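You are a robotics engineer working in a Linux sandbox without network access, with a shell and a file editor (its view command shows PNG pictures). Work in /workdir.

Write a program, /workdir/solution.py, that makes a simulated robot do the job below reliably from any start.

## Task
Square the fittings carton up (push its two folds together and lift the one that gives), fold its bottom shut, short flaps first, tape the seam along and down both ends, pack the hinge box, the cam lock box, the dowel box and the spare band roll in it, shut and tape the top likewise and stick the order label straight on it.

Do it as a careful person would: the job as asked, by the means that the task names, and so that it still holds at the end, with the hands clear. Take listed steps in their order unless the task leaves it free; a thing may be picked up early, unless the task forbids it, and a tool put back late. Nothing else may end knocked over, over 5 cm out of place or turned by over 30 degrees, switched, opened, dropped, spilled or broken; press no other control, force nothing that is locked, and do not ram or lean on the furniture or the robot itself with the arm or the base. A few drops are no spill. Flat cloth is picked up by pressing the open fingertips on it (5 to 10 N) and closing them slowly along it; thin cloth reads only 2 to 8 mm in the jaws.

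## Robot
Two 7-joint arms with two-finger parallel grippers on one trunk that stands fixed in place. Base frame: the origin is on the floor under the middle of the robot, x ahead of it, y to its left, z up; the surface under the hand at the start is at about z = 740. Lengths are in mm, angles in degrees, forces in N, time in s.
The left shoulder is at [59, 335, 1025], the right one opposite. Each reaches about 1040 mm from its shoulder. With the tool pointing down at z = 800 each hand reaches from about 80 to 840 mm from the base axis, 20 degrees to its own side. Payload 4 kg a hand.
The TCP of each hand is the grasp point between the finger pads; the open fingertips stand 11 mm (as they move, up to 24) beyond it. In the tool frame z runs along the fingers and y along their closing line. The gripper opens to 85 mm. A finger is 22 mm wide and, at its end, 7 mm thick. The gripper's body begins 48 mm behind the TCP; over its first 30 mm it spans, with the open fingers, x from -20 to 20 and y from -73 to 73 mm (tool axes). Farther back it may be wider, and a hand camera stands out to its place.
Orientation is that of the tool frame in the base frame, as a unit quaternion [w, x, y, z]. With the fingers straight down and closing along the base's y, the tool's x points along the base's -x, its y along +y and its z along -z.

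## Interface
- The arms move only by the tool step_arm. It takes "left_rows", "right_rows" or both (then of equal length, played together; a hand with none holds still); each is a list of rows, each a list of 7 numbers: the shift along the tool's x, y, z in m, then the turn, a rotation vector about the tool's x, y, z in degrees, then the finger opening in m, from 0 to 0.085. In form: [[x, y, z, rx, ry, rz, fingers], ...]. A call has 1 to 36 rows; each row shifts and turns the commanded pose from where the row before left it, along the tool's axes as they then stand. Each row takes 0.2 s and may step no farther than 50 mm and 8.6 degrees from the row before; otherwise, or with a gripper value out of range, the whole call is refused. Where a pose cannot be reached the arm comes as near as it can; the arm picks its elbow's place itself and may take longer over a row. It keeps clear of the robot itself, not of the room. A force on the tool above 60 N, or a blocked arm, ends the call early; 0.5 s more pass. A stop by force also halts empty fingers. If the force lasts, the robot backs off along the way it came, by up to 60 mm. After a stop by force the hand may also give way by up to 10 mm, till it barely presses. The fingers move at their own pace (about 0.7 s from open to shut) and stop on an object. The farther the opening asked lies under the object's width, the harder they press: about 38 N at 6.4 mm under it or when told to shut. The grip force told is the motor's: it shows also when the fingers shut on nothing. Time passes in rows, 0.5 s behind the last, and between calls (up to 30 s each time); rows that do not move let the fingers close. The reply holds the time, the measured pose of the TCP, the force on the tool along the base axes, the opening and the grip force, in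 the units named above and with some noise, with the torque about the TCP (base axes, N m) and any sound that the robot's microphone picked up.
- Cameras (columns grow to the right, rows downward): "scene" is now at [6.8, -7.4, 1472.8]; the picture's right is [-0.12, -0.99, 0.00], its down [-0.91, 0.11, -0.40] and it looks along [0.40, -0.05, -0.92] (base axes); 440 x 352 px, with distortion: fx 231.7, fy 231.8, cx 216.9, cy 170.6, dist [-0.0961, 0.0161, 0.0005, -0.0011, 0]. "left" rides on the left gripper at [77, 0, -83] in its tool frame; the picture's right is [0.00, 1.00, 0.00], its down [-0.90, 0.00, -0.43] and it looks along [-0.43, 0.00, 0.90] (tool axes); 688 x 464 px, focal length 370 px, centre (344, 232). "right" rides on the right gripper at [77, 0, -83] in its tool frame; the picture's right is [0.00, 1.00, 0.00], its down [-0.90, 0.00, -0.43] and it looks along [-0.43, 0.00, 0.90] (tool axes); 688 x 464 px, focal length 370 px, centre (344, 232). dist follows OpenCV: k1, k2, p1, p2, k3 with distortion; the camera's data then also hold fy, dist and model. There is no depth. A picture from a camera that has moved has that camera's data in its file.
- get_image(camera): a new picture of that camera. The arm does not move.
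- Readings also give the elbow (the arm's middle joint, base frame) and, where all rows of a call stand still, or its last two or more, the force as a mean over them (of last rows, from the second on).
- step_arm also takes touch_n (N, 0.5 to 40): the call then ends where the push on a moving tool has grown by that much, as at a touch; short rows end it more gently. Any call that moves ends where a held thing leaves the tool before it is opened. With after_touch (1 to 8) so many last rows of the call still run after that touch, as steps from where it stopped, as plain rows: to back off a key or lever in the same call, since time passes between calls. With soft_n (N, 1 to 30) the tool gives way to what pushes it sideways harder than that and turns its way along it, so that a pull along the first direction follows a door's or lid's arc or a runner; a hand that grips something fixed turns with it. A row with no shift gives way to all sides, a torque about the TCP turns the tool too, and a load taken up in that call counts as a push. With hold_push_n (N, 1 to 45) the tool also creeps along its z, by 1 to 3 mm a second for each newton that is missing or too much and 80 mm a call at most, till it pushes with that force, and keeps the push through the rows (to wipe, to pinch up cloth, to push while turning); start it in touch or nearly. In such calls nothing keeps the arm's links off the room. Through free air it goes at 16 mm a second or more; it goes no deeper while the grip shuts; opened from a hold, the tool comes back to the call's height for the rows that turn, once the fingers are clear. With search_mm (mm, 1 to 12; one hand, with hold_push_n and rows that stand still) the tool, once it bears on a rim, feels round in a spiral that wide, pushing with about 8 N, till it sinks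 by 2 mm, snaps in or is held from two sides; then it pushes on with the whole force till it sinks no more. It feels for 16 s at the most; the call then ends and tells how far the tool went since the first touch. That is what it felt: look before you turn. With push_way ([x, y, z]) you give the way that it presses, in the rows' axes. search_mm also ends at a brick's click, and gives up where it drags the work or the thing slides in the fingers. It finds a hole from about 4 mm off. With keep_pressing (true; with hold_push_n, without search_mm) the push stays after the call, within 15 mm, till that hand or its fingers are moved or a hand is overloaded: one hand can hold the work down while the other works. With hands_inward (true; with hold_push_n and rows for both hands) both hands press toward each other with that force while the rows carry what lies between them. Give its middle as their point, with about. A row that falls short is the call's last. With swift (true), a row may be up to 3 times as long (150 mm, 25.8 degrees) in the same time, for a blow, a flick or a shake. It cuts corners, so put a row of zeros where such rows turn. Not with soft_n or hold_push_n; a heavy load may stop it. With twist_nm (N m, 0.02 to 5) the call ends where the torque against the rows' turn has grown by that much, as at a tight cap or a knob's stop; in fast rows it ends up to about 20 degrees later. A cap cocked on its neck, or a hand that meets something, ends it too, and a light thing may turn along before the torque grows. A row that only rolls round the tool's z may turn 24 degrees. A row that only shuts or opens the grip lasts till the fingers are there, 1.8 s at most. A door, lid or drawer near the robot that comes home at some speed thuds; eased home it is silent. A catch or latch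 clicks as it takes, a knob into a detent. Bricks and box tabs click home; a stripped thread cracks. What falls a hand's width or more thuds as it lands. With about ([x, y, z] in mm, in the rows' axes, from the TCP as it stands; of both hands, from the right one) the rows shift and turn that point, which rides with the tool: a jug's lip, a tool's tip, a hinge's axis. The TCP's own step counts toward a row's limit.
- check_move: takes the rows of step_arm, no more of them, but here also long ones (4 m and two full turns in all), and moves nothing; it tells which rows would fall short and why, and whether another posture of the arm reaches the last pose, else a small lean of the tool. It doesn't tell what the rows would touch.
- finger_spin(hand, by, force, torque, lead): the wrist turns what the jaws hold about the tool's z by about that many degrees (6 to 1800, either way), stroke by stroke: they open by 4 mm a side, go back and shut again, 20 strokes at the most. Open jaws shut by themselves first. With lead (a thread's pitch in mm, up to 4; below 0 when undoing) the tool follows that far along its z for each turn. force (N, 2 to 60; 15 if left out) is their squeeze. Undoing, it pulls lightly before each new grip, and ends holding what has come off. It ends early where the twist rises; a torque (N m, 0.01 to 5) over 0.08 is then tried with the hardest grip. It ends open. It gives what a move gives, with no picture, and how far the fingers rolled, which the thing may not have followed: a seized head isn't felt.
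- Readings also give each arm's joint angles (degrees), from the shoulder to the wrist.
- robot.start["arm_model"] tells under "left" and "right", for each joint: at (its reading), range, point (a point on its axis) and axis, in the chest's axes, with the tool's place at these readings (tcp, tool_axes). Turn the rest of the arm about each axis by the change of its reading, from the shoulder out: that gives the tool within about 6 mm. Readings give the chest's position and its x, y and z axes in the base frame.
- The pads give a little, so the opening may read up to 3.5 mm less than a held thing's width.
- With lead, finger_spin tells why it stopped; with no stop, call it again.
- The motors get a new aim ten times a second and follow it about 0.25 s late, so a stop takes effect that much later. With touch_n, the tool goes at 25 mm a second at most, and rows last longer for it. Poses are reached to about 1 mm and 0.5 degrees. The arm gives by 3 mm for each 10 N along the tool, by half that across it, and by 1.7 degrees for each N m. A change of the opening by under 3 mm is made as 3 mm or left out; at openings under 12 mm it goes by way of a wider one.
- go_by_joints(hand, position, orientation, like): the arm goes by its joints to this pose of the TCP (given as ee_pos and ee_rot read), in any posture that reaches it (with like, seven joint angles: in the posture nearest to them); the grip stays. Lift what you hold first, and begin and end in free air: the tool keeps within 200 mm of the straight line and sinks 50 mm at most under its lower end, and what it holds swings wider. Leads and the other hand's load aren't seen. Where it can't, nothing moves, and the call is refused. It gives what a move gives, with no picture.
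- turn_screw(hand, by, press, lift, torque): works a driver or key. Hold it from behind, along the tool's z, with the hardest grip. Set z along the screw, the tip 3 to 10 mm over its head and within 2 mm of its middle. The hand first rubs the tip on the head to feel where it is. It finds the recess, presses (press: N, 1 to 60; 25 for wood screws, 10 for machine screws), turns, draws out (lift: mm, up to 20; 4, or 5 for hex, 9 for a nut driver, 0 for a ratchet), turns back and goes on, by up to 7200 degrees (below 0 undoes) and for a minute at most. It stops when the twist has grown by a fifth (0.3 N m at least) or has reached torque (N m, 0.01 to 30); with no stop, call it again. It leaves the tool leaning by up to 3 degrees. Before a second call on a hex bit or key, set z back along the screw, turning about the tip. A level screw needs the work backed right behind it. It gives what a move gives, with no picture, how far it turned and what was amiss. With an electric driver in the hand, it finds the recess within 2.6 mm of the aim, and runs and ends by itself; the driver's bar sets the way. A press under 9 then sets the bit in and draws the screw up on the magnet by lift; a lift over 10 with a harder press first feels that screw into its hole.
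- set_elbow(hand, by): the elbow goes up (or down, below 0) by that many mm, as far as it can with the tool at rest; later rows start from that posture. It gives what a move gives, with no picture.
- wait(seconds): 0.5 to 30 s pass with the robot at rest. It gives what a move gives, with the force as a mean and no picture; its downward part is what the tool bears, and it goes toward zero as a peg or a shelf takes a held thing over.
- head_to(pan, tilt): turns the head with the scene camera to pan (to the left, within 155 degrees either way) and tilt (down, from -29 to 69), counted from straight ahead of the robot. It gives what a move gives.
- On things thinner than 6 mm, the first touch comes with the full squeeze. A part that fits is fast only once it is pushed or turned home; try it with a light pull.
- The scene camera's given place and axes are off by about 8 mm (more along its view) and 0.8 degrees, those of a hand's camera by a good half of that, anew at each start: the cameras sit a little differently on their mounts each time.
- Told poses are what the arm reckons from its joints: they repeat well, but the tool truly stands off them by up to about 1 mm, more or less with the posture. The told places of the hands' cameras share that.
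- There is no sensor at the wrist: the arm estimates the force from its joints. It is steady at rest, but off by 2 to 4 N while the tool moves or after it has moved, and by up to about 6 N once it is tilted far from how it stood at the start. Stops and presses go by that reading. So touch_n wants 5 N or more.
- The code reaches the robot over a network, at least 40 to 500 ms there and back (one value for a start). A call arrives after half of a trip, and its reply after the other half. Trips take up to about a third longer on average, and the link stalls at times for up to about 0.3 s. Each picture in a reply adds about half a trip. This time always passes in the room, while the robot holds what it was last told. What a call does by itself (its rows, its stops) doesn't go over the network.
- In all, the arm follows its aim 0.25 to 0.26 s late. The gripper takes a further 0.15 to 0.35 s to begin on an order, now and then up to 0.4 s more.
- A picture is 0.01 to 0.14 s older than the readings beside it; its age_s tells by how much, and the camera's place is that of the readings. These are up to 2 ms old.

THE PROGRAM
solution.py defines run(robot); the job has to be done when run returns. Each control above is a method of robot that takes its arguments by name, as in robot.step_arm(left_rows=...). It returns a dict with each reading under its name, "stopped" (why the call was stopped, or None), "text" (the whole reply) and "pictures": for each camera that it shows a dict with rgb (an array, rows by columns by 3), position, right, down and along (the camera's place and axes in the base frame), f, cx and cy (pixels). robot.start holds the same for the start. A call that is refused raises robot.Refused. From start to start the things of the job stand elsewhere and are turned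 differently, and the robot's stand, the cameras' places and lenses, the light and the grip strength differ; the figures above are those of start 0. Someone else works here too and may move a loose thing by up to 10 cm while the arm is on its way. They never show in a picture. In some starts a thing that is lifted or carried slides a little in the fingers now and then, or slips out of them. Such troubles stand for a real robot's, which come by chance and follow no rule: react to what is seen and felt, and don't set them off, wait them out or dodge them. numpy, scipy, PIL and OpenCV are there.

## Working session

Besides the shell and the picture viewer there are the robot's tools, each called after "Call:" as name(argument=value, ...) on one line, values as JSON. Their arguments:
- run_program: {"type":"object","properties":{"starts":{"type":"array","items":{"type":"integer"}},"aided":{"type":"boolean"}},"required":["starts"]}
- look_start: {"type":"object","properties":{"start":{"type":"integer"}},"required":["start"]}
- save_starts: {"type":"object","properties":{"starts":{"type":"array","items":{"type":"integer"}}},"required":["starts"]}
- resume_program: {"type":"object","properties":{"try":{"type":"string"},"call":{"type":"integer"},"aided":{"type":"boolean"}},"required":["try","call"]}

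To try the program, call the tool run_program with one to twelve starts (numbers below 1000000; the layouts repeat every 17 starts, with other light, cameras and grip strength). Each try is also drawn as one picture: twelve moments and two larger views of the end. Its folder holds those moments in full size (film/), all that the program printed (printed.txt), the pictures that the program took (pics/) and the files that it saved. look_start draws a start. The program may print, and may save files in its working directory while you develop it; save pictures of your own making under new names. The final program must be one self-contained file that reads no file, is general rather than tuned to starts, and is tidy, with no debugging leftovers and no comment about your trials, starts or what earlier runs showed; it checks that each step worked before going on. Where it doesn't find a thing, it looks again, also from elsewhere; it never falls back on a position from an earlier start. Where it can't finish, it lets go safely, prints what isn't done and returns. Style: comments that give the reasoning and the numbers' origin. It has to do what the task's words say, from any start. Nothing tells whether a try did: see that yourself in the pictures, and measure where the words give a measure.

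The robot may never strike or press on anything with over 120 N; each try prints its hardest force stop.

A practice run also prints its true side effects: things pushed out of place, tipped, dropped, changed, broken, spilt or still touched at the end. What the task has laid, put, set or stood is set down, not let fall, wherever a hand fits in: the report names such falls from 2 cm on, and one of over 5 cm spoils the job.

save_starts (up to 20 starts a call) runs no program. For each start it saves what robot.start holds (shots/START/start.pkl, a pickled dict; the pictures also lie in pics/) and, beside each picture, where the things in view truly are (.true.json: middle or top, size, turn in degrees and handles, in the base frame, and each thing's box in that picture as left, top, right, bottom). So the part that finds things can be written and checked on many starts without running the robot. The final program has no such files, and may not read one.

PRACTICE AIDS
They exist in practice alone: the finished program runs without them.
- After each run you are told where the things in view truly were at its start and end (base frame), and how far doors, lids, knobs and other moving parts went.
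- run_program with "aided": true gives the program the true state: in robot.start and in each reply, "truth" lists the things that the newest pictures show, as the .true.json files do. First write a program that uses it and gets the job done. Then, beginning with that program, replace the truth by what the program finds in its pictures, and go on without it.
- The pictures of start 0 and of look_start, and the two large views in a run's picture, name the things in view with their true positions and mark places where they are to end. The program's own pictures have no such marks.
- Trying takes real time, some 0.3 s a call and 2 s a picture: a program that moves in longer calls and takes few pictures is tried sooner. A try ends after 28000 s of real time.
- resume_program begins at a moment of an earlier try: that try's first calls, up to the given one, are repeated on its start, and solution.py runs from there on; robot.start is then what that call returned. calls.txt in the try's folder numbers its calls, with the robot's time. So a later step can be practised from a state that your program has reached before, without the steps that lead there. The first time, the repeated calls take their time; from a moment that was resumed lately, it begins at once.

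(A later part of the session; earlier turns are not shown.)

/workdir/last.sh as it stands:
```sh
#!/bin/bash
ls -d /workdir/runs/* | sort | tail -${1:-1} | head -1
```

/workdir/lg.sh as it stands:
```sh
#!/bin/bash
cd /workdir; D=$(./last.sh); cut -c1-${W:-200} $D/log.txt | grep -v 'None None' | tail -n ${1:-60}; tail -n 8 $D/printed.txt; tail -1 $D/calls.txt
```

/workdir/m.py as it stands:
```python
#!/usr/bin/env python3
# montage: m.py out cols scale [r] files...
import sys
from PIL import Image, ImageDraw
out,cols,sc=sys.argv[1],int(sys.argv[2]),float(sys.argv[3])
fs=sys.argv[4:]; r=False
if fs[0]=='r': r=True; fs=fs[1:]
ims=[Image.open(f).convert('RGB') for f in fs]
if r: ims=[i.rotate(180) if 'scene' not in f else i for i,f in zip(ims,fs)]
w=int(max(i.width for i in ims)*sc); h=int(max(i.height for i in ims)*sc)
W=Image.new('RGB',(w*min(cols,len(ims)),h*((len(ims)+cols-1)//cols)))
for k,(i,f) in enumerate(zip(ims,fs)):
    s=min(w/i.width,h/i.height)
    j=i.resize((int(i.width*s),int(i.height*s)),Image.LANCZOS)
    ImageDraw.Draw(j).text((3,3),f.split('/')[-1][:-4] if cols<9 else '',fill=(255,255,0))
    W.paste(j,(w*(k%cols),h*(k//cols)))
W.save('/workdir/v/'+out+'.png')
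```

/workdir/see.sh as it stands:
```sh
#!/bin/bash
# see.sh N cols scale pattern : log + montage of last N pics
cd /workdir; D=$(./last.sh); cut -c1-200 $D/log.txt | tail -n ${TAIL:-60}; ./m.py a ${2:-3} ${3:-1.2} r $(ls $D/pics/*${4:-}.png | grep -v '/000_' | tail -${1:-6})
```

Call:
resume_program(try="026_start10", call=95, aided=true)

```text
start 10: the program ran to its end; ended at 293 s after 28 calls; force stops 0; side effects: pk carton back bottom is still touched; pk gun is still touched; picture: runs/028_start10/film.png
truly, at the start (base frame, mm): fittings carton middle [565.0, 115.0, 742.0], turned -90.0 degrees; hinge box middle [520.0, 476.0, 757.0], turned -166.0 degrees; fittings carton inside top [523.0, 115.0, 818.0], turned -90.0 degrees; cam lock box middle [757.0, 216.0, 755.0], turned 80.0 degrees; dowel box middle [703.0, 437.0, 756.0], turned 179.0 degrees; spare band roll middle [425.0, 279.0, 751.0], turned -145.0 degrees; order label middle [602.0, -400.0, 815.0], turned -90.0 degrees; fittings carton back bottom flap middle [479.0, -35.0, 751.0], turned to 0.0 degrees (shut 90.0, open 0.0); fittings carton back wall middle [565.0, -35.0, 751.0], turned to 178.0 degrees (shut 90.0, open 0.0); fittings carton left bottom flap middle [483.0, 150.0, 748.0], turned to 0.0 degrees (shut 90.0, open 0.0); red tape gun middle [588.0, -245.0, 769.0], turned 0.0 degrees; fittings carton back top flap middle [651.0, -35.0, 751.0], turned to 0.0 degrees (shut 90.0, open 0.0); fittings carton left wall middle [565.0, 150.0, 748.0], turned to 2.0 degrees (shut 90.0, open 0.0); fittings carton front bottom flap middle [479.0, 115.0, 742.0], turned to 0.0 degrees (shut 90.0, open 0.0); fittings carton left top flap middle [647.0, 150.0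, 748.0], turned to 0.0 degrees (shut 90.0, open 0.0); fittings carton front top flap middle [651.0, 115.0, 742.0], turned to 0.0 degrees (shut 90.0, open 0.0)
truly, at the end (base frame, mm): fittings carton middle [553.0, 19.0, 864.0], turned -28.0 degrees; hinge box middle [520.0, 476.0, 757.0], turned -166.0 degrees; fittings carton inside top [589.0, 87.0, 906.0], turned -28.0 degrees; dowel box middle [703.0, 437.0, 756.0], turned 179.0 degrees; spare band roll middle [425.0, 279.0, 751.0], turned -145.0 degrees; order label middle [602.0, -400.0, 815.0], turned -90.0 degrees; fittings carton back bottom flap middle [602.0, 124.0, 912.0], turned to 90.3 degrees (shut 90.0, open 0.0); red tape gun middle [434.0, 168.0, 1023.0], turned -24.0 degrees; fittings carton back wall middle [620.0, 157.0, 864.0], turned to 87.9 degrees (shut 90.0, open 0.0); fittings carton left bottom flap middle [522.0, 124.0, 908.0], turned to 90.0 degrees (shut 90.0, open 0.0); fittings carton right bottom flap middle [651.0, 52.0, 908.0], turned to 90.0 degrees (shut 90.0, open 0.0); fittings carton front bottom flap middle [571.0, 53.0, 912.0], turned to 90.3 degrees (shut 90.0, open 0.0); fittings carton right wall middle [686.0, 36.0, 864.0], turned to 92.1 degrees (shut 90.0, open 0.0); fittings carton left wall middle [488.0, 141.0, 864.0], turned to 92.1 degrees (shut 90.0, open 0.0); fittings carton left top flap middle [488.0, 141.0, 782.0], turned to -0.0 degrees (shut 90.0, open 0.0); fittings carton front top flap middle [554.0, 20.0, 778.0], turned to 1.4 degrees (shut 90.0, open 0.0)
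truly, parts that move: fittings carton back bottom flap turns from 90 (shut) to 0 (open) degrees: 0 at the start, 0 to 90.3 on the way, 90.3 at the end; fittings carton back wall turns from 90 (shut) to 0 (open) degrees: 178 at the start, 87.8 to 178 on the way, 87.9 at the end; fittings carton left bottom flap turns from 90 (shut) to 0 (open) degrees: 0 at the start, 0 to 90 on the way, 90 at the end; fittings carton back top flap turns from 90 (shut) to 0 (open) degrees: 0 at the start, 0 to 0 on the way, 0 at the end; fittings carton left wall turns from 90 (shut) to 0 (open) degrees: 2 at the start, 2 to 92.2 on the way, 92.1 at the end; fittings carton front bottom flap turns from 90 (shut) to 0 (open) degrees: 0 at the start, 0 to 90.3 on the way, 90.3 at the end; fittings carton left top flap turns from 90 (shut) to 0 (open) degrees: 0 at the start, 0 to 0 on the way, -0 at the end; fittings carton front top flap turns from 90 (shut) to 0 (open) degrees: 0 at the start, 0 to 1.8 on the way, 1.4 at the end
```

```bash
cd /workdir; W=600 ./lg.sh | sed 's/ W .*//'; TAIL=0 ./see.sh 5 3 0.8
```

```text
1 corner Fu 1.4 Fw 0.8 Fz -4.1 Tw 0.14 Tu -0.31 e [-2.3  2.2  0.1] 22.0 ['heard: rip, rip'] 552,19,864 y-28 t90
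2 top Fu 2.9 Fw 0.5 Fz 2.5 Tw 0.30 Tu -0.15 e [-2.2  2.1  4.2] 22.0 ['heard: rip'] 553,19,864 y-28 t90
3 top Fu 2.8 Fw 0.8 Fz 4.1 Tw 0.17 Tu -0.27 e [-2.1  1.4  4.3] 22.0 ['heard: rip'] 552,19,864 y-28 t90
4 top Fu 3.6 Fw -0.9 Fz 3.1 Tw 0.33 Tu -0.23 e [-3.2  2.2  4.3] 22.0 ['heard: rip'] 552,19,864 y-28 t90
  call 5 stopped: stopped in row 2 (left hand): the held thing left the tool; the commanded pose is now the measured one
9 side l[617 146 934] e[-0 -1 10] F[-2 0 14] q[-17 68 -56 47 6 90 101] r[643 49 1109] e[0 -0 0] F[1 -1 -4] q[-27 78 -90 103 -1 -13 -102] | 553,19,864 y-28 t90
11 top0 Fu 3.1 Fw 0.2 Fz 6.8 Tw -0.03 Tu -0.16 e [ 0.1 -1.   5.3] 22.0 ['heard: rip, rip'] 552,19,864 y-28 t90
12 top-40 Fu 3.4 Fw -1.3 Fz 5.2 Tw -0.26 Tu -0.17 e [-0.2 -0.2  3.9] 22.0 ['heard: rip, rip'] 552,19,864 y-28 t90
13 top-80 Fu 2.1 Fw 0.2 Fz 2.3 Tw -0.48 Tu -0.09 e [-0.3  0.5  2.6] 22.0 ['heard: rip, rip'] 552,19,864 y-28 t90
14 top-105 Fu 2.3 Fw 0.2 Fz 3.3 Tw -0.51 Tu -0.30 e [-0.4 -0.5  1.6] 22.0 ['heard: rip'] 552,19,864 y-28 t90
16 corner Fu -0.9 Fw 0.2 Fz -3.7 Tw 0.77 Tu -0.34 e [-1.   0.  -0.1] 22.0 [] 552,19,864 y-28 t90
17 wall Fu -2.2 Fw -0.4 Fz -2.9 Tw 0.96 Tu -0.37 e [-2.2  1.2  0.4] 22.4 ['heard: rip'] 553,19,864 y-28 t90
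18 wall Fu -2.9 Fw -0.2 Fz -2.3 Tw 0.97 Tu -0.48 e [-2.4  0.8  0.5] 22.4 ['heard: rip'] 553,19,864 y-28 t90
20 tilt40 Fu -1.7 Fw -0.9 Fz -4.3 Tw 0.89 Tu -0.34 e [-2.2  0.6 -0.3] 22.4 ['heard: snap'] 553,19,864 y-28 t90
21 tilt35 Fu -2.5 Fw -0.4 Fz -2.5 Tw 0.73 Tu -0.23 e [-2.4  1.1  1.2] 22.4 [] 553,19,864 y-28 t90
22 tilt30 Fu -4.7 Fw -0.3 Fz -1.2 Tw 0.77 Tu -0.13 e [-3.8  1.6  2.3] 22.4 [] 553,19,864 y-28 t90
23 tilt25 Fu -6.0 Fw 0.4 Fz 1.8 Tw 0.80 Tu -0.26 e [-5.1  2.2  3.7] 22.4 [] 553,19,864 y-28 t90
24 tilt20 Fu -7.2 Fw 0.1 Fz 5.7 Tw 0.86 Tu -0.33 e [-6.4  3.3  6. ] 22.4 [] 553,19,864 y-28 t90
25 tilt12 Fu -7.5 Fw -1.2 Fz 11.6 Tw 1.01 Tu -0.21 e [-7.6  3.1 10.3] 22.4 [] 553,19,864 y-28 t90
27 away Fu 0.9 Fw -0.8 Fz -3.2 Tw 0.24 Tu -0.42 e [-0.5  0.3  0.4] 22.0 [] 553,19,864 y-28 t90
28 q l[617 145 934] e[0 -1 10] F[-1 -1 13] q[-17 68 -56 47 6 90 101] r[403 176 1057] e[-1 0 0] F[0 -1 -3] q[4 72 -78 132 1 -72 -92] | 553,19,864 y-28 t90
123 292.5 s get_image
```

View /workdir/v/a.png

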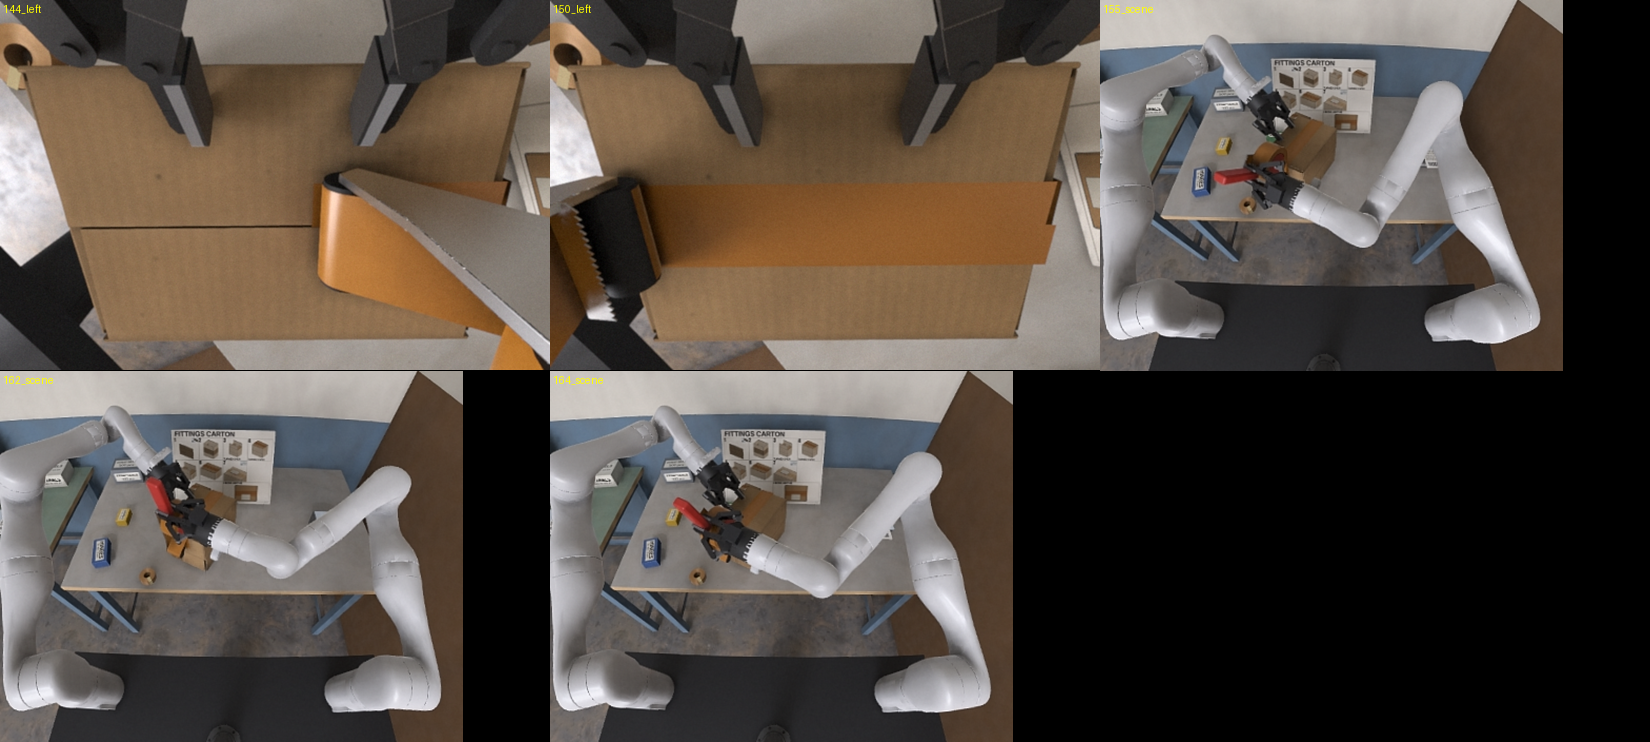

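```bash
cd /workdir; ls; cat dev/base.py
```

```text
__pycache__
dev
feas.py
feas2.py
kin.py
last.sh
lg.sh
m.py
mk.sh
pics
runs
see.sh
shots
solution.py
start0
summ.py
ut.py
v
import math
import numpy as np
import cv2
from scipy.spatial.transform import Rotation as Rot

L, R_ = 'left', 'right'
def V(*a): return np.array(a, float)
def unit(v):
    v = np.asarray(v, float); return v / np.linalg.norm(v)
def q2R(q): return Rot.from_quat([q[1], q[2], q[3], q[0]]).as_matrix()
def R2q(R):
    x, y, z, w = Rot.from_matrix(R).as_quat(); return [float(w), float(x), float(y), float(z)]
def rot(axis, deg): return Rot.from_rotvec(unit(axis) * math.radians(deg)).as_matrix()
def sind(a): return math.sin(math.radians(a))
def cosd(a): return math.cos(math.radians(a))
X, Y, Z = np.eye(3)
def frame(z, y=None, x=None):
    z = unit(z)
    if y is not None:
        y = unit(np.asarray(y, float) - z * (z @ y)); x = np.cross(y, z)
    else:
        x = unit(np.asarray(x, float) - z * (z @ x)); y = np.cross(z, x)
    return np.column_stack([x, y, z])
DOWN = frame(-Z, Y)
def tip_len(g): return float(np.interp(g, [0, 20, 40, 60, 85], [23, 23.5, 21.8, 18, 10.3]))
LOG = open('log.txt', 'w')
def log(*a):
    print(*[np.round(x, 1) if isinstance(x, (np.ndarray, float)) else x for x in a], file=LOG, flush=True)

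class Bot:
    def __init__(s, robot):
        s.r = robot; s.last = robot.start; s.n = 0
        s.grip = {h: min(85., s.last[h + '_opening']) for h in (L, R_)}
        s.cmd = {}
        for h in (L, R_): s.sync(h)
    def p(s, h): return np.array(s.last[h + '_ee_pos'], float)
    def R(s, h): return q2R(s.last[h + '_ee_rot'])
    def F(s, h): return np.array(s.last[h + '_wrist_force'], float)
    def T(s, h): return np.array(s.last[h + '_wrist_torque'], float)
    def q(s, h): return np.array(s.last[h + '_joint angles'], float)
    def sync(s, h): s.cmd[h] = (s.p(h), s.R(h))
    def call(s, name, **kw):
        s.last = {**s.last, **getattr(s.r, name)(**kw)}; s.n += 1
        if s.last['stopped']: log('  call', s.n, 'stopped:', s.last['stopped'][:150])
        return s.last
    def move(s, ways, mm=40., deg=7., hold=0, **kw):
        """ways: {hand: [(p, R, g), ...]} of equal length."""
        rows = {h: [] for h in ways}
        cur = {h: (*s.cmd[h], s.grip[h]) for h in ways}
        for k in range(len(next(iter(ways.values())))):
            seg, n = {}, 1
            for h in ways:
                w = tuple(ways[h][k]) + (None,) * 2
                new = tuple(c if v is None else v for c, v in zip(cur[h], w))
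                d = np.asarray(new[0], float) - cur[h][0]
                rv = Rot.from_matrix(cur[h][1].T @ new[1]).as_rotvec()
                n = max(n, math.ceil(np.linalg.norm(d) / mm - 1e-6), math.ceil(np.degrees(np.linalg.norm(rv)) / deg - 1e-6))
                seg[h] = (d, rv, new)
            for h, (d, rv, new) in seg.items():
                for i in range(n):
                    Ri = cur[h][1] @ Rot.from_rotvec(rv * i / n).as_matrix()
                    rows[h].append([float(v) for v in (*(Ri.T @ d / n / 1000), *np.degrees(rv / n), new[2] / 1000)])
                cur[h] = (np.asarray(new[0], float), new[1], new[2])
        for h in ways:
            rows[h] += [[0.] * 6 + [cur[h][2] / 1000]] * hold
            s.cmd[h] = cur[h][:2]; s.grip[h] = cur[h][2]
        for i in range(0, len(next(iter(rows.values()))), 36):
            s.call('step_arm', **{h + '_rows': rows[h][i:i + 36] for h in rows}, **kw)
            if s.last['stopped']:
                for h in (L, R_): s.sync(h)
                return False
        return True
    def go(s, h, p=None, R=None, g=None, **kw): return s.move({h: [(p, R, g)]}, **kw)
    def go2(s, l, r, **kw): return s.move({L: [l], R_: [r]}, **kw)
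    def jgo(s, h, p, R, like=None):
        kw = {} if like is None else {'like': [float(v) for v in like]}
        s.call('go_by_joints', hand=h, position=[float(v) for v in p], orientation=R2q(R), **kw)
        s.cmd[h] = (np.asarray(p, float), R)
    def pic(s, cam):
        s.last['stopped'] = None
        return s.call('get_image', camera=cam)['pictures'][cam]
    def st(s, tag, hs=(L, R_), q=False):
        f = lambda v, d=0: '[' + ' '.join('%.*f' % (d, x) for x in v) + ']'
        log(s.n, tag, *['%s%s e%s F%s%s' % (h[0], f(s.p(h)), f(s.p(h) - s.cmd[h][0]), f(s.F(h)), ' q' + f(s.q(h)) if q else '') for h in hs], '|', s.ts())
    def truth(s):
        t = s.last.get('truth', [])
        if isinstance(t, dict): t = t['things']
        return {x['name'].replace('fittings carton ', '').replace('fittings ', ''): x for x in t}
    def ts(s):
        t = s.truth()
        c = t.get('carton')
        o = '%d,%d,%d y%d t%d ' % (*c['centre'], c['yaw'], c['tilt']) if c else ''
        g = lambda n: ('%.1f' if abs(t[n]['now']) < 10 and 'wall' in n else '%d') % t[n]['now'] if n in t else '.'
        o += 'W ' + ' '.join(g(w + ' wall') for w in ('left', 'right', 'back'))
        for e in ('bottom', 'top'):
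            o += ' ' + e[0].upper() + ' ' + ' '.join(g('%s %s flap' % (w, e)) for w in ('left', 'right', 'front', 'back'))
        return o
    def tt(s, tag=''): log(s.n, 'T', tag, s.ts())
CAMP = V(77, 0, -83)
CAMR = np.column_stack([V(0, 1, 0), unit(V(-.9025, 0, -.4307)), unit(V(-.4307, 0, .9025))])
def cam_pose(eye, at, right):
    a = unit(np.asarray(at, float) - eye); r = unit(right - a * (a @ right))
    R = np.column_stack([r, np.cross(a, r), a]) @ CAMR.T
    return eye - R @ CAMP, R
def at_tip(p, R, g=0): return (np.asarray(p, float) - R[:, 2] * tip_len(g), R, g)
```

```bash
cd /workdir; cat dev/arm.py; cat dev/steps.py; cat dev/e1.py; cat mk.sh lg.sh last.sh see.sh m.py ut.py
```

```text
class Arm:
    def __init__(s, m, chest):
        s.q0=np.array(m['at']); s.lo,s.hi=np.array(m['range']).T
        s.pt=np.array(m['point'])+chest; s.ax=np.array(m['axis']); s.ax/=np.linalg.norm(s.ax,axis=1)[:,None]
        s.tcp=np.array(m['tcp'])+chest
        U,_,Vt=np.linalg.svd(np.array(m['tool_axes']).T); s.Rt=U@Vt
        s.K=[np.array([[0,-a[2],a[1]],[a[2],0,-a[0]],[-a[1],a[0],0]]) for a in s.ax]; s.K2=[k@k for k in s.K]
    def fk(s,q):
        R=np.eye(3); t=np.zeros(3); P=[];A=[]
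        for i,d in enumerate(np.radians(q-s.q0)):
            P.append(R@s.pt[i]+t); A.append(R@s.ax[i])
            Ri=np.eye(3)+math.sin(d)*s.K[i]+(1-math.cos(d))*s.K2[i]
            t=t+R@(s.pt[i]-Ri@s.pt[i]); R=R@Ri
        return R@s.tcp+t,R@s.Rt,np.array(P),np.array(A)
    def ik(s,p,R,q,it=60,centre=0.15):
        q=np.array(q,float); mid=(s.lo+s.hi)/2; half=(s.hi-s.lo)/2
        for k in range(it):
            p1,R1,P,A=s.fk(q)
            e=np.r_[(p-p1)/300,Rot.from_matrix(R@R1.T).as_rotvec()]
            J=np.vstack([np.cross(A,p1-P).T/300,A.T])
            Ji=J.T@np.linalg.inv(J@J.T+1e-4*np.eye(6))
            n=np.linalg.norm(e)
            dq=Ji@(e*min(1,.4/max(n,1e-9)))
            if k<it-8: dq+=(np.eye(7)-Ji@J)@(-centre*((q-mid)/half)**5)
            q=np.clip(q+np.degrees(dq),s.lo,s.hi)
        p1,R1,P,A=s.fk(q)
        err=np.linalg.norm(p-p1)+300*np.linalg.norm(Rot.from_matrix(R@R1.T).as_rotvec())
        return q,err
    def margin(s,q): return np.minimum(q-s.lo,s.hi-q).min()
TABLE = 740.
def yawv(a): return V(cosd(a), sind(a), 0)
class Rig(Bot):
    def __init__(s, robot):
        super().__init__(robot)
        import pickle
        st = robot.start
        s.A = {h: Arm(st['arm_model'][h], V(*st['chest position'])) for h in (L, R_)}
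        for h in (L, R_):
            if s.last[h + '_grip_force'] > 10: s.grip[h] = 0
    def ikgo(s, h, p, R, seed=None):
        q, e = s.A[h].ik(p, R, s.q(h) if seed is None else seed)
        if e > 2: log('ik', h, q.round(), e)
        s.jgo(h, p, R, q); s.st('jgo', [h], q=True)
    def sweep(s, h, p, R):
        """Waypoints to (p, R), rolling the way round that the wrist can follow."""
        p0, R0 = s.cmd[h]; ax = np.cross(R0[:, 2], R[:, 2])
        tilt = ax / max(np.linalg.norm(ax), 1e-9) * math.atan2(np.linalg.norm(ax), R0[:, 2] @ R[:, 2])
        M = (Rot.from_rotvec(tilt).as_matrix() @ R0).T @ R
        roll = math.degrees(math.atan2(M[1, 0], M[0, 0])); best = None
        for r in (roll, roll - math.copysign(360, roll)):
            way = [(p0 + f * (p - p0), Rot.from_rotvec(f * tilt).as_matrix() @ R0 @ rot(Z, f * r)) for f in np.linspace(0, 1, 9)[1:]]
            q, cost = s.q(h), abs(r) / 100
            for pose in way:
                q1, e = s.A[h].ik(*pose, q, 16); cost += e; q = q1
            cost += max(0, abs(q[6]) - 150) / 5
            if best is None or cost < best[0]: best = cost, way
        if best[0] > 10: log('sweep cost', h, best[0])
        return best[1]
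    def fly(s, **to):
        ways = {h: [w + tuple(t[2:]) for w in s.sweep(h, *t[:2])] for h, t in to.items()}
        return s.move(ways, mm=48, deg=8.4, hold=1)

def square(b, C, u, top=142, hold=8):
    RLf = lambda t: frame(-Z * cosd(t) + u * sind(t), y=-u)
    RR = frame(-Z * cosd(10) - u * sind(10), y=-u)
    RL = RLf(10)
    b.go2(at_tip(C - 128 * u + 100 * Z, RL), at_tip(C + 277 * u + 100 * Z, RR))
    b.go2(at_tip(C - 128 * u + 2 * Z, RL), at_tip(C + 277 * u + 8 * Z, RR), mm=20, hold=2); b.st('down')
    b.go2((b.cmd[L][0] + 28 * u,), (b.cmd[R_][0] - 28 * u,), mm=3, hold=2); b.st('sq')
    tl = b.p(L) + RL[:, 2] * 23; tr = b.p(R_) + RR[:, 2] * 23
    hub = tr - 150 * (cosd(2) * u + sind(2) * Z)
    def pose(th, sh=None):
        pre = np.interp(th, [10, 30, 50, 80], [16, 4, 2, 1]); dn = np.interp(th, [45, 80, 120, 140], [0, 5, 5, 1])
        lt = np.interp(th, [20, 85], [10, 33]); sh = np.interp(th, [30, 85], [0, 70]) * u if sh is None else sh * u
        return (at_tip(tl + sh + (pre + 7 * (cosd(10) - cosd(lt))) * u + 7 * (sind(lt) - sind(10)) * Z, RLf(lt)),
                at_tip(hub + sh + (150 - dn) * (cosd(th) * u + sind(th) * Z) - pre * unit(u * (220 + 150 * cosd(th)) + Z * 150 * sind(th)), RR))
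    b.move({h: [pose(th)[i] for th in (10, 20, 30, 45, 60, 75, 85)] for i, h in enumerate((L, R_))}, mm=8, hold=1); b.st('arc')
    b.go(L, b.cmd[L][0] - 25 * u + 30 * Z); b.go(L, b.cmd[L][0] - 120 * u + 170 * Z); b.st('leftaway')
    for th in (100, 115, 130, top):
        b.move({R_: [pose(t, 70)[1] for t in (th - 7, th)]}, mm=10, hold=2); b.st('over%d' % th, [R_])
    b.call('wait', seconds=hold)
    for th in (125, 108, 91):
        b.move({R_: [pose(t, 70)[1] for t in (th + 8, th)]}, mm=10, hold=2); b.st('back%d' % th, [R_])
    b.go(R_, b.cmd[R_][0] + 15 * Z + 3 * u, mm=5); b.go(R_, b.cmd[R_][0] + 80 * Z + 30 * u); b.st('free')
    b.pic('scene'); b.tt()

def hold_poses(B, n, d, half, al=30, g=85):
    out = []
    for s in (-1, 1):
        z = cosd(al) * d - s * sind(al) * n; x = s * cosd(al) * n + sind(al) * d
        out.append((B + s * half * n + 10 * x - tip_len(g) * z, frame(z, x=x), g))
    return out
SEED = {L: V(-20, 50, 20, 90, -30, 50, -100), R_: V(20, 50, -20, 90, 30, 50, -100)}
def flip(b, B0, n0, half, B1, n1, top, t0=-48):
    """top: centre height while turning."""
    def pose(B, n, t, gap):
        d = rot(n, t) @ -Z
        return hold_poses(B, n, d, half + gap)
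    # rot about n (pointing right) by +t : -Z -> n x -Z = +X for n=-Y ; start with tip pointing forward
    a = pose(B0 + 150 * Z, n0, -t0, 35)
    for i, h in enumerate((L, R_)):
        if np.linalg.norm(Rot.from_matrix(b.cmd[h][1].T @ a[i][1]).as_rotvec()) > 1.7: b.ikgo(h, *a[i][:2], SEED[h])
    b.go2(*a)
    b.go2(*pose(B0, n0, -t0, 20)); b.st('down', q=True)
    b.go2(*pose(B0, n0, -t0, -6), mm=5, hold=2); b.st('squeeze')
    ways = []
    for k, f in ((0, 0), (0, 0), (.25, .25), (.5, .5), (.75, .75), (1, 1)):
        B = B0 + (B1 - B0) * f; B[2] = top if ways else B0[2] + 20
        ways.append(pose(B, unit(n0 + (n1 - n0) * f), -t0 - 90 * k, -6))
    b.move({h: [w[i] for w in ways] for i, h in enumerate((L, R_))}, mm=15, deg=5, hold=2); b.st('turned', q=True); b.pic('scene'); b.tt()
    b.go2(*pose(B1 - Z, n1, -t0 - 90, -6), mm=8, hold=2); b.st('set')
    b.go2(*pose(B1 - Z, n1, -t0 - 90, 25), mm=8); b.st('open')
    b.go2(*pose(B1 + 150 * Z, n1, -t0 - 90, 50)); b.st('up')
    b.pic('scene'); b.tt()

def flap_pose(H, inw, ang, R, r=55, gap=0):
    """Shut fingertips touching the outer face of a flap hinged at H, folded by ang toward inw."""
    along = cosd(ang) * Z + sind(ang) * inw; nrm = sind(ang) * Z - cosd(ang) * inw
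    reach = 10.5 * abs(R[:, 0] @ nrm) + 6.5 * abs(R[:, 1] @ nrm)
    return at_tip(H + r * along + (2.5 + reach + gap) * nrm, R)
def short_flaps(b, B, u, top=133, hold=8):
    Hs = {L: (B + 44.5 * Z - 111.5 * u, u), R_: (B + 44.5 * Z + 111.5 * u, -u)}
    Rs = {h: frame(-Z * cosd(15) + Hs[h][1] * sind(15), x=-Hs[h][1]) for h in Hs}
    P = lambda h, a, gap=0: flap_pose(*Hs[h], a, Rs[h], gap=gap)
    b.go2(*[(P(h, 0, 30)[0] + 60 * Z, Rs[h], 0) for h in Hs]); b.go2(*[P(h, 0, 15) for h in Hs]); b.st('ready', q=True)
    for seq in ((0, 15, 30), (45, 60, 75, 90), (105, 120), (top,)):
        b.move({h: [P(h, a) for a in seq] for h in Hs}, mm=8, hold=2); b.st('fold%d' % seq[-1])
    b.call('wait', seconds=hold)
    for a in (115, 100, 85, 70):
        b.go2(*[P(h, a) for h in Hs], mm=8, hold=2); b.st('back%d' % a)
    b.go2(*[(b.cmd[h][0] + 120 * Z - 60 * Hs[h][1],) for h in Hs]); b.pic('scene'); b.tt()

def drag(b, B0, yaw0, B1, yaw1):
    def pose(f, dz=0):
        u = yawv(yaw0 + f * (yaw1 - yaw0)); w = np.cross(Z, u)
        return B0 + f * (B1 - B0) - 76.5 * w + (82 + dz) * Z, frame(-Z, x=u)
    b.go(R_, *pose(0, 90), g=40); b.go(R_, *pose(0), mm=20); b.go(R_, g=0, hold=2); b.st('pinch', [R_])
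    b.move({R_: [pose(f) for f in np.linspace(0, 1, 6)[1:]]}, mm=10, deg=4, hold=2); b.st('dragged', [R_], q=True)
    b.go(R_, g=40, hold=2); b.go(R_, *pose(1, 90)); b.pic('scene'); b.tt()
def long_flaps(b, B, u, top=100, hold=15):
    w = np.cross(Z, u)
    Hs = {L: (B + 48 * Z + 76.5 * w, -w), R_: (B + 48 * Z - 76.5 * w, w)}
    Rs = {h: frame(-Z * cosd(25) + Hs[h][1] * sind(25), x=-Hs[h][1]) for h in Hs}
    P = lambda h, a, gap=0: flap_pose(*Hs[h], a, Rs[h], r=45, gap=gap)
    b.go2(*[(P(h, 0, 50)[0] + 90 * Z, Rs[h], 0) for h in Hs]); b.go2(*[P(h, 0, 15) for h in Hs]); b.st('ready', q=True)
    for seq in ((0, 15, 30), (45, 60), (75,), (90,), (top,)):
        b.move({h: [P(h, a) for a in seq] for h in Hs}, mm=8, hold=2); b.st('fold%d' % seq[-1])
    b.call('wait', seconds=hold)
    for a in (75, 55, 35):
        b.go2(*[P(h, a) for h in Hs], mm=8, hold=2); b.st('back%d' % a)
    b.go2(*[(b.cmd[h][0] + 100 * Z - 60 * Hs[h][1],) for h in Hs]); b.pic('scene'); b.tt()

def close_long(b, B, u):
    w = np.cross(Z, u); top = B + 48 * Z
    RL = frame(-Z * cosd(10) - w * sind(10), x=-w)
    RR = lambda t: frame(-Z * cosd(t) + w * sind(t), x=-w)
    HR, HL = top - 76.5 * w - 70 * u, top + 76.5 * w
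    def edge(a, gap=0):
        pre = np.interp(a, [10, 35], [4.5, 1.5]) - gap
        return at_tip(HR + (75 - pre) * (cosd(a) * Z + sind(a) * w) + 1.5 * (sind(a) * Z - cosd(a) * w), RR(np.interp(a, [15, 45], [20, 40])))
    b.fly(right=(edge(0, 60)[0] - 60 * w, RR(20), 0))
    b.fly(left=at_tip(top + 30 * w + 130 * Z, RL, 85)); b.st('flown', q=True)
    b.go(L, *at_tip(top + 30 * w + 30 * Z, RL, 85)); b.pic('left')
    b.go(L, *at_tip(top + 30 * w - 6 * Z, RL, 85), mm=8, hold=2); b.st('shortdown')
    b.go(R_, *edge(0, 20)); b.go(R_, *edge(0), mm=5, hold=2); b.st('edge')
    for seq in ((5, 10), (15, 20), (27, 35), (45,)):
        b.move({R_: [edge(a) for a in seq]}, mm=5, hold=2); b.st('fold%d' % seq[-1])
    for a, r in ((60, 60), (75, 52), (90, 45), (99, 45)):
        b.go(R_, *flap_pose(HR, w, a, RR(50), r=r), mm=6, hold=2); b.st('fold%d' % a)
    b.pic('left')
    b.go(L, *at_tip(top + 40 * w + 100 * Z, RL, 85)); b.st('leftup')
    RL = frame(-Z * cosd(30) - w * sind(30), x=-w)
    PL = lambda a, gap=0, r=50: flap_pose(HL + 20 * u, -w, a, RL, r=r, gap=gap)
    b.go(L, PL(0, 25)[0] + 60 * Z, RL, 0); b.go(L, *PL(0, 15))
    for seq in ((0, 15, 30), (45, 60), (75,), (90,), (99,)):
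        b.move({L: [PL(a) for a in seq]}, mm=8, hold=2); b.st('fold%d' % seq[-1])
    b.pic('left')
    b.call('wait', seconds=10)
    b.go2((b.cmd[L][0] + 70 * Z + 40 * w,), (b.cmd[R_][0] + 70 * Z - 40 * w,), mm=10); b.pic('left'); b.st('rest')

def gunpose(P, t, phi):
    gx = -Z * cosd(phi) - t * sind(phi); gy = -t * cosd(phi) + Z * sind(phi); gz = np.cross(gx, gy)
    return P - 183 * gx + 32 * gy + 8 * gz, frame(-gz, x=gx)
def pick_gun(b, H, gx):
    Rg = frame(-Z, x=gx)
    b.fly(right=(H + 250 * Z, Rg, 50)); b.go(R_, H + 60 * Z)
    b.go(R_, H + 8 * Z, mm=20); b.go(R_, g=0, hold=4)
    b.go(R_, H + 330 * Z, mm=25, hold=1)
def run(robot):
    b = Rig(robot); b.grip[L] = 56
    B = V(586, 88, 864); u = yawv(-28); w = np.cross(Z, u); top = B + 49.5 * Z
    t = -u
    def G(s, h, phi=0): return gunpose(top + s * u + h * Z, t, phi)
    def st(tag):
        F, T = b.F(R_), b.T(R_)
        log(b.n, tag, 'Fu %.1f Fw %.1f Fz %.1f Tw %.2f Tu %.2f' % (F @ u, F @ w, F[2], T @ w, T @ u), 'e', b.p(R_) - b.cmd[R_][0], b.last['right_opening'], [l for l in b.last['text'].split('\n') if 'sound' in l.lower() or 'hear' in l.lower()], b.ts()[:50])
    b.sync(R_); b.cmd[L] = (b.p(L) - V(0, -1, 11), b.R(L))
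    b.move({R_: [G(116, -5), G(118, 8), G(116, 15), G(105, 14)]}, mm=4, hold=1); st('corner')
    b.go(R_, *G(98, 8), mm=4, hold=1); st('top')
    b.go(R_, *G(70, 8), mm=5, hold=1); st('top')
    b.go(R_, *G(40, 8), mm=5, hold=1); st('top')
    b.go(L, b.p(L) + 50 * Z); b.go(L, b.p(L) + 110 * w + 20 * Z)
    RL = frame(-Z * cosd(45) - w * sind(45), x=-w)
    b.fly(left=at_tip(top + 75 * w + 50 * Z, RL, 60))
    b.go(L, *at_tip(top + 53 * w + 20 * Z, RL, 60)); b.go(L, *at_tip(top + 53 * w - 2 * Z, RL, 60), mm=6, hold=1); b.st('side', q=True); b.pic('left')
    for s, phi in ((0, 10), (-40, 25), (-80, 40), (-105, 47)):
        b.go(R_, *G(s, 8, phi), mm=5, deg=2.5, hold=1); st('top%d' % s)
    b.pic('left')
    b.move({R_: [G(-116, 9, 47), G(-123, 3, 47), G(-122, -8, 47)]}, mm=4, hold=1); st('corner')
    b.go(R_, *G(-118, -30, 47), mm=4, hold=1); st('wall')
    b.go(R_, *G(-118, -55, 47), mm=4, hold=1); st('wall'); b.pic('scene')
    for phi, d in ((40, 0), (35, 3), (30, 5), (25, 8), (20, 10), (12, 14)):
        b.go(R_, *G(-120 - d, -55, phi), mm=4, deg=2, hold=2); st('tilt%d' % phi)
    b.pic('scene')
    b.go(R_, *G(-170, -40, 20), mm=5, hold=1); st('away'); b.pic('scene'); b.st('q', q=True)
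#!/bin/bash
cd /workdir; cat dev/base.py $(for f in "$@"; do echo dev/$f.py; done) > solution.py; python3 -m py_compile solution.py
#!/bin/bash
cd /workdir; D=$(./last.sh); cut -c1-${W:-200} $D/log.txt | grep -v 'None None' | tail -n ${1:-60}; tail -n 8 $D/printed.txt; tail -1 $D/calls.txt
#!/bin/bash
ls -d /workdir/runs/* | sort | tail -${1:-1} | head -1
#!/bin/bash
# see.sh N cols scale pattern : log + montage of last N pics
cd /workdir; D=$(./last.sh); cut -c1-200 $D/log.txt | tail -n ${TAIL:-60}; ./m.py a ${2:-3} ${3:-1.2} r $(ls $D/pics/*${4:-}.png | grep -v '/000_' | tail -${1:-6})
#!/usr/bin/env python3
# montage: m.py out cols scale [r] files...
import sys
from PIL import Image, ImageDraw
out,cols,sc=sys.argv[1],int(sys.argv[2]),float(sys.argv[3])
fs=sys.argv[4:]; r=False
if fs[0]=='r': r=True; fs=fs[1:]
ims=[Image.open(f).convert('RGB') for f in fs]
if r: ims=[i.rotate(180) if 'scene' not in f else i for i,f in zip(ims,fs)]
w=int(max(i.width for i in ims)*sc); h=int(max(i.height for i in ims)*sc)
W=Image.new('RGB',(w*min(cols,len(ims)),h*((len(ims)+cols-1)//cols)))
for k,(i,f) in enumerate(zip(ims,fs)):
    s=min(w/i.width,h/i.height)
    j=i.resize((int(i.width*s),int(i.height*s)),Image.LANCZOS)
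    ImageDraw.Draw(j).text((3,3),f.split('/')[-1][:-4] if cols<9 else '',fill=(255,255,0))
    W.paste(j,(w*(k%cols),h*(k//cols)))
W.save('/workdir/v/'+out+'.png')
import json, numpy as np, cv2
from PIL import Image
def load(path):
    path=path.replace('.png','')
    d=json.load(open(path+'.json'))
    p={k:(np.array(v,float) if isinstance(v,list) else v) for k,v in d.items()}
    p['rgb']=np.array(Image.open(path+'.png').convert('RGB'))
    return p
def proj(p,P):
    d=np.asarray(P,float)-p['position']
    z=d@p['along']; x=d@p['right']/z; y=d@p['down']/z
    if 'dist' in p:
        k1,k2,p1,p2,k3=p['dist']; r=x*x+y*y; g=1+k1*r+k2*r*r+k3*r**3
        x,y=x*g+2*p1*x*y+p2*(r+2*x*x), y*g+p1*(r+2*y*y)+2*p2*x*y
    return np.stack([p['cx']+p['f']*x,p['cy']+p.get('fy',p['f'])*y],-1)
def ray(p,u,v):
    d=p['along']+p['right']*(u-p['cx'])/p['f']+p['down']*(v-p['cy'])/p['f']
    return d/np.linalg.norm(d)
def atz(p,u,v,z):
    d=ray(p,u,v); return p['position']+d*(z-p['position'][2])/d[2]
def tri(obs):
    A=np.zeros((3,3));b=np.zeros(3)
    for p,u,v in obs:
        d=ray(p,u,v);M=np.eye(3)-np.outer(d,d);A+=M;b+=M@p['position']
    return np.linalg.solve(A,b)
def ortho(p,z,x0,x1,y0,y1,s=3,grid=10):
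    # picture: up = +x, left = +y
    xs=np.arange(x1,x0,-1/s); ys=np.arange(y1,y0,-1/s)
    Yg,Xg=np.meshgrid(ys,xs)
    uv=proj(p,np.stack([Xg,Yg,np.full_like(Xg,z)],-1)).astype(np.float32)
    im=cv2.remap(p['rgb'],uv[...,0],uv[...,1],cv2.INTER_CUBIC)
    if grid:
        o=im.copy()
        for x in range(int(np.ceil(x0/grid))*grid,int(x1),grid):
            cv2.line(o,(0,int((x1-x)*s)),(im.shape[1],int((x1-x)*s)),(0,255,255),1)
        for y in range(int(np.ceil(y0/grid))*grid,int(y1),grid):
            cv2.line(o,(int((y1-y)*s),0),(int((y1-y)*s),im.shape[0]),(0,255,255),1)
        im=cv2.addWeighted(im,.8,o,.2,0)
        for x in range(int(np.ceil(x0/grid))*grid,int(x1),grid):
            cv2.putText(im,str(x),(0,int((x1-x)*s)),0,.35,(255,255,0))
        for y in range(int(np.ceil(y0/grid))*grid,int(y1),grid*2):
            cv2.putText(im,str(y),(int((y1-y)*s),10),0,.35,(255,255,0))
    return im
def save(n,*ims):
    h=max(i.shape[0] for i in ims)
    Image.fromarray(np.hstack([np.pad(i,((0,h-i.shape[0]),(0,4),(0,0))) for i in ims])).save(f'/workdir/v/{n}.png')
```

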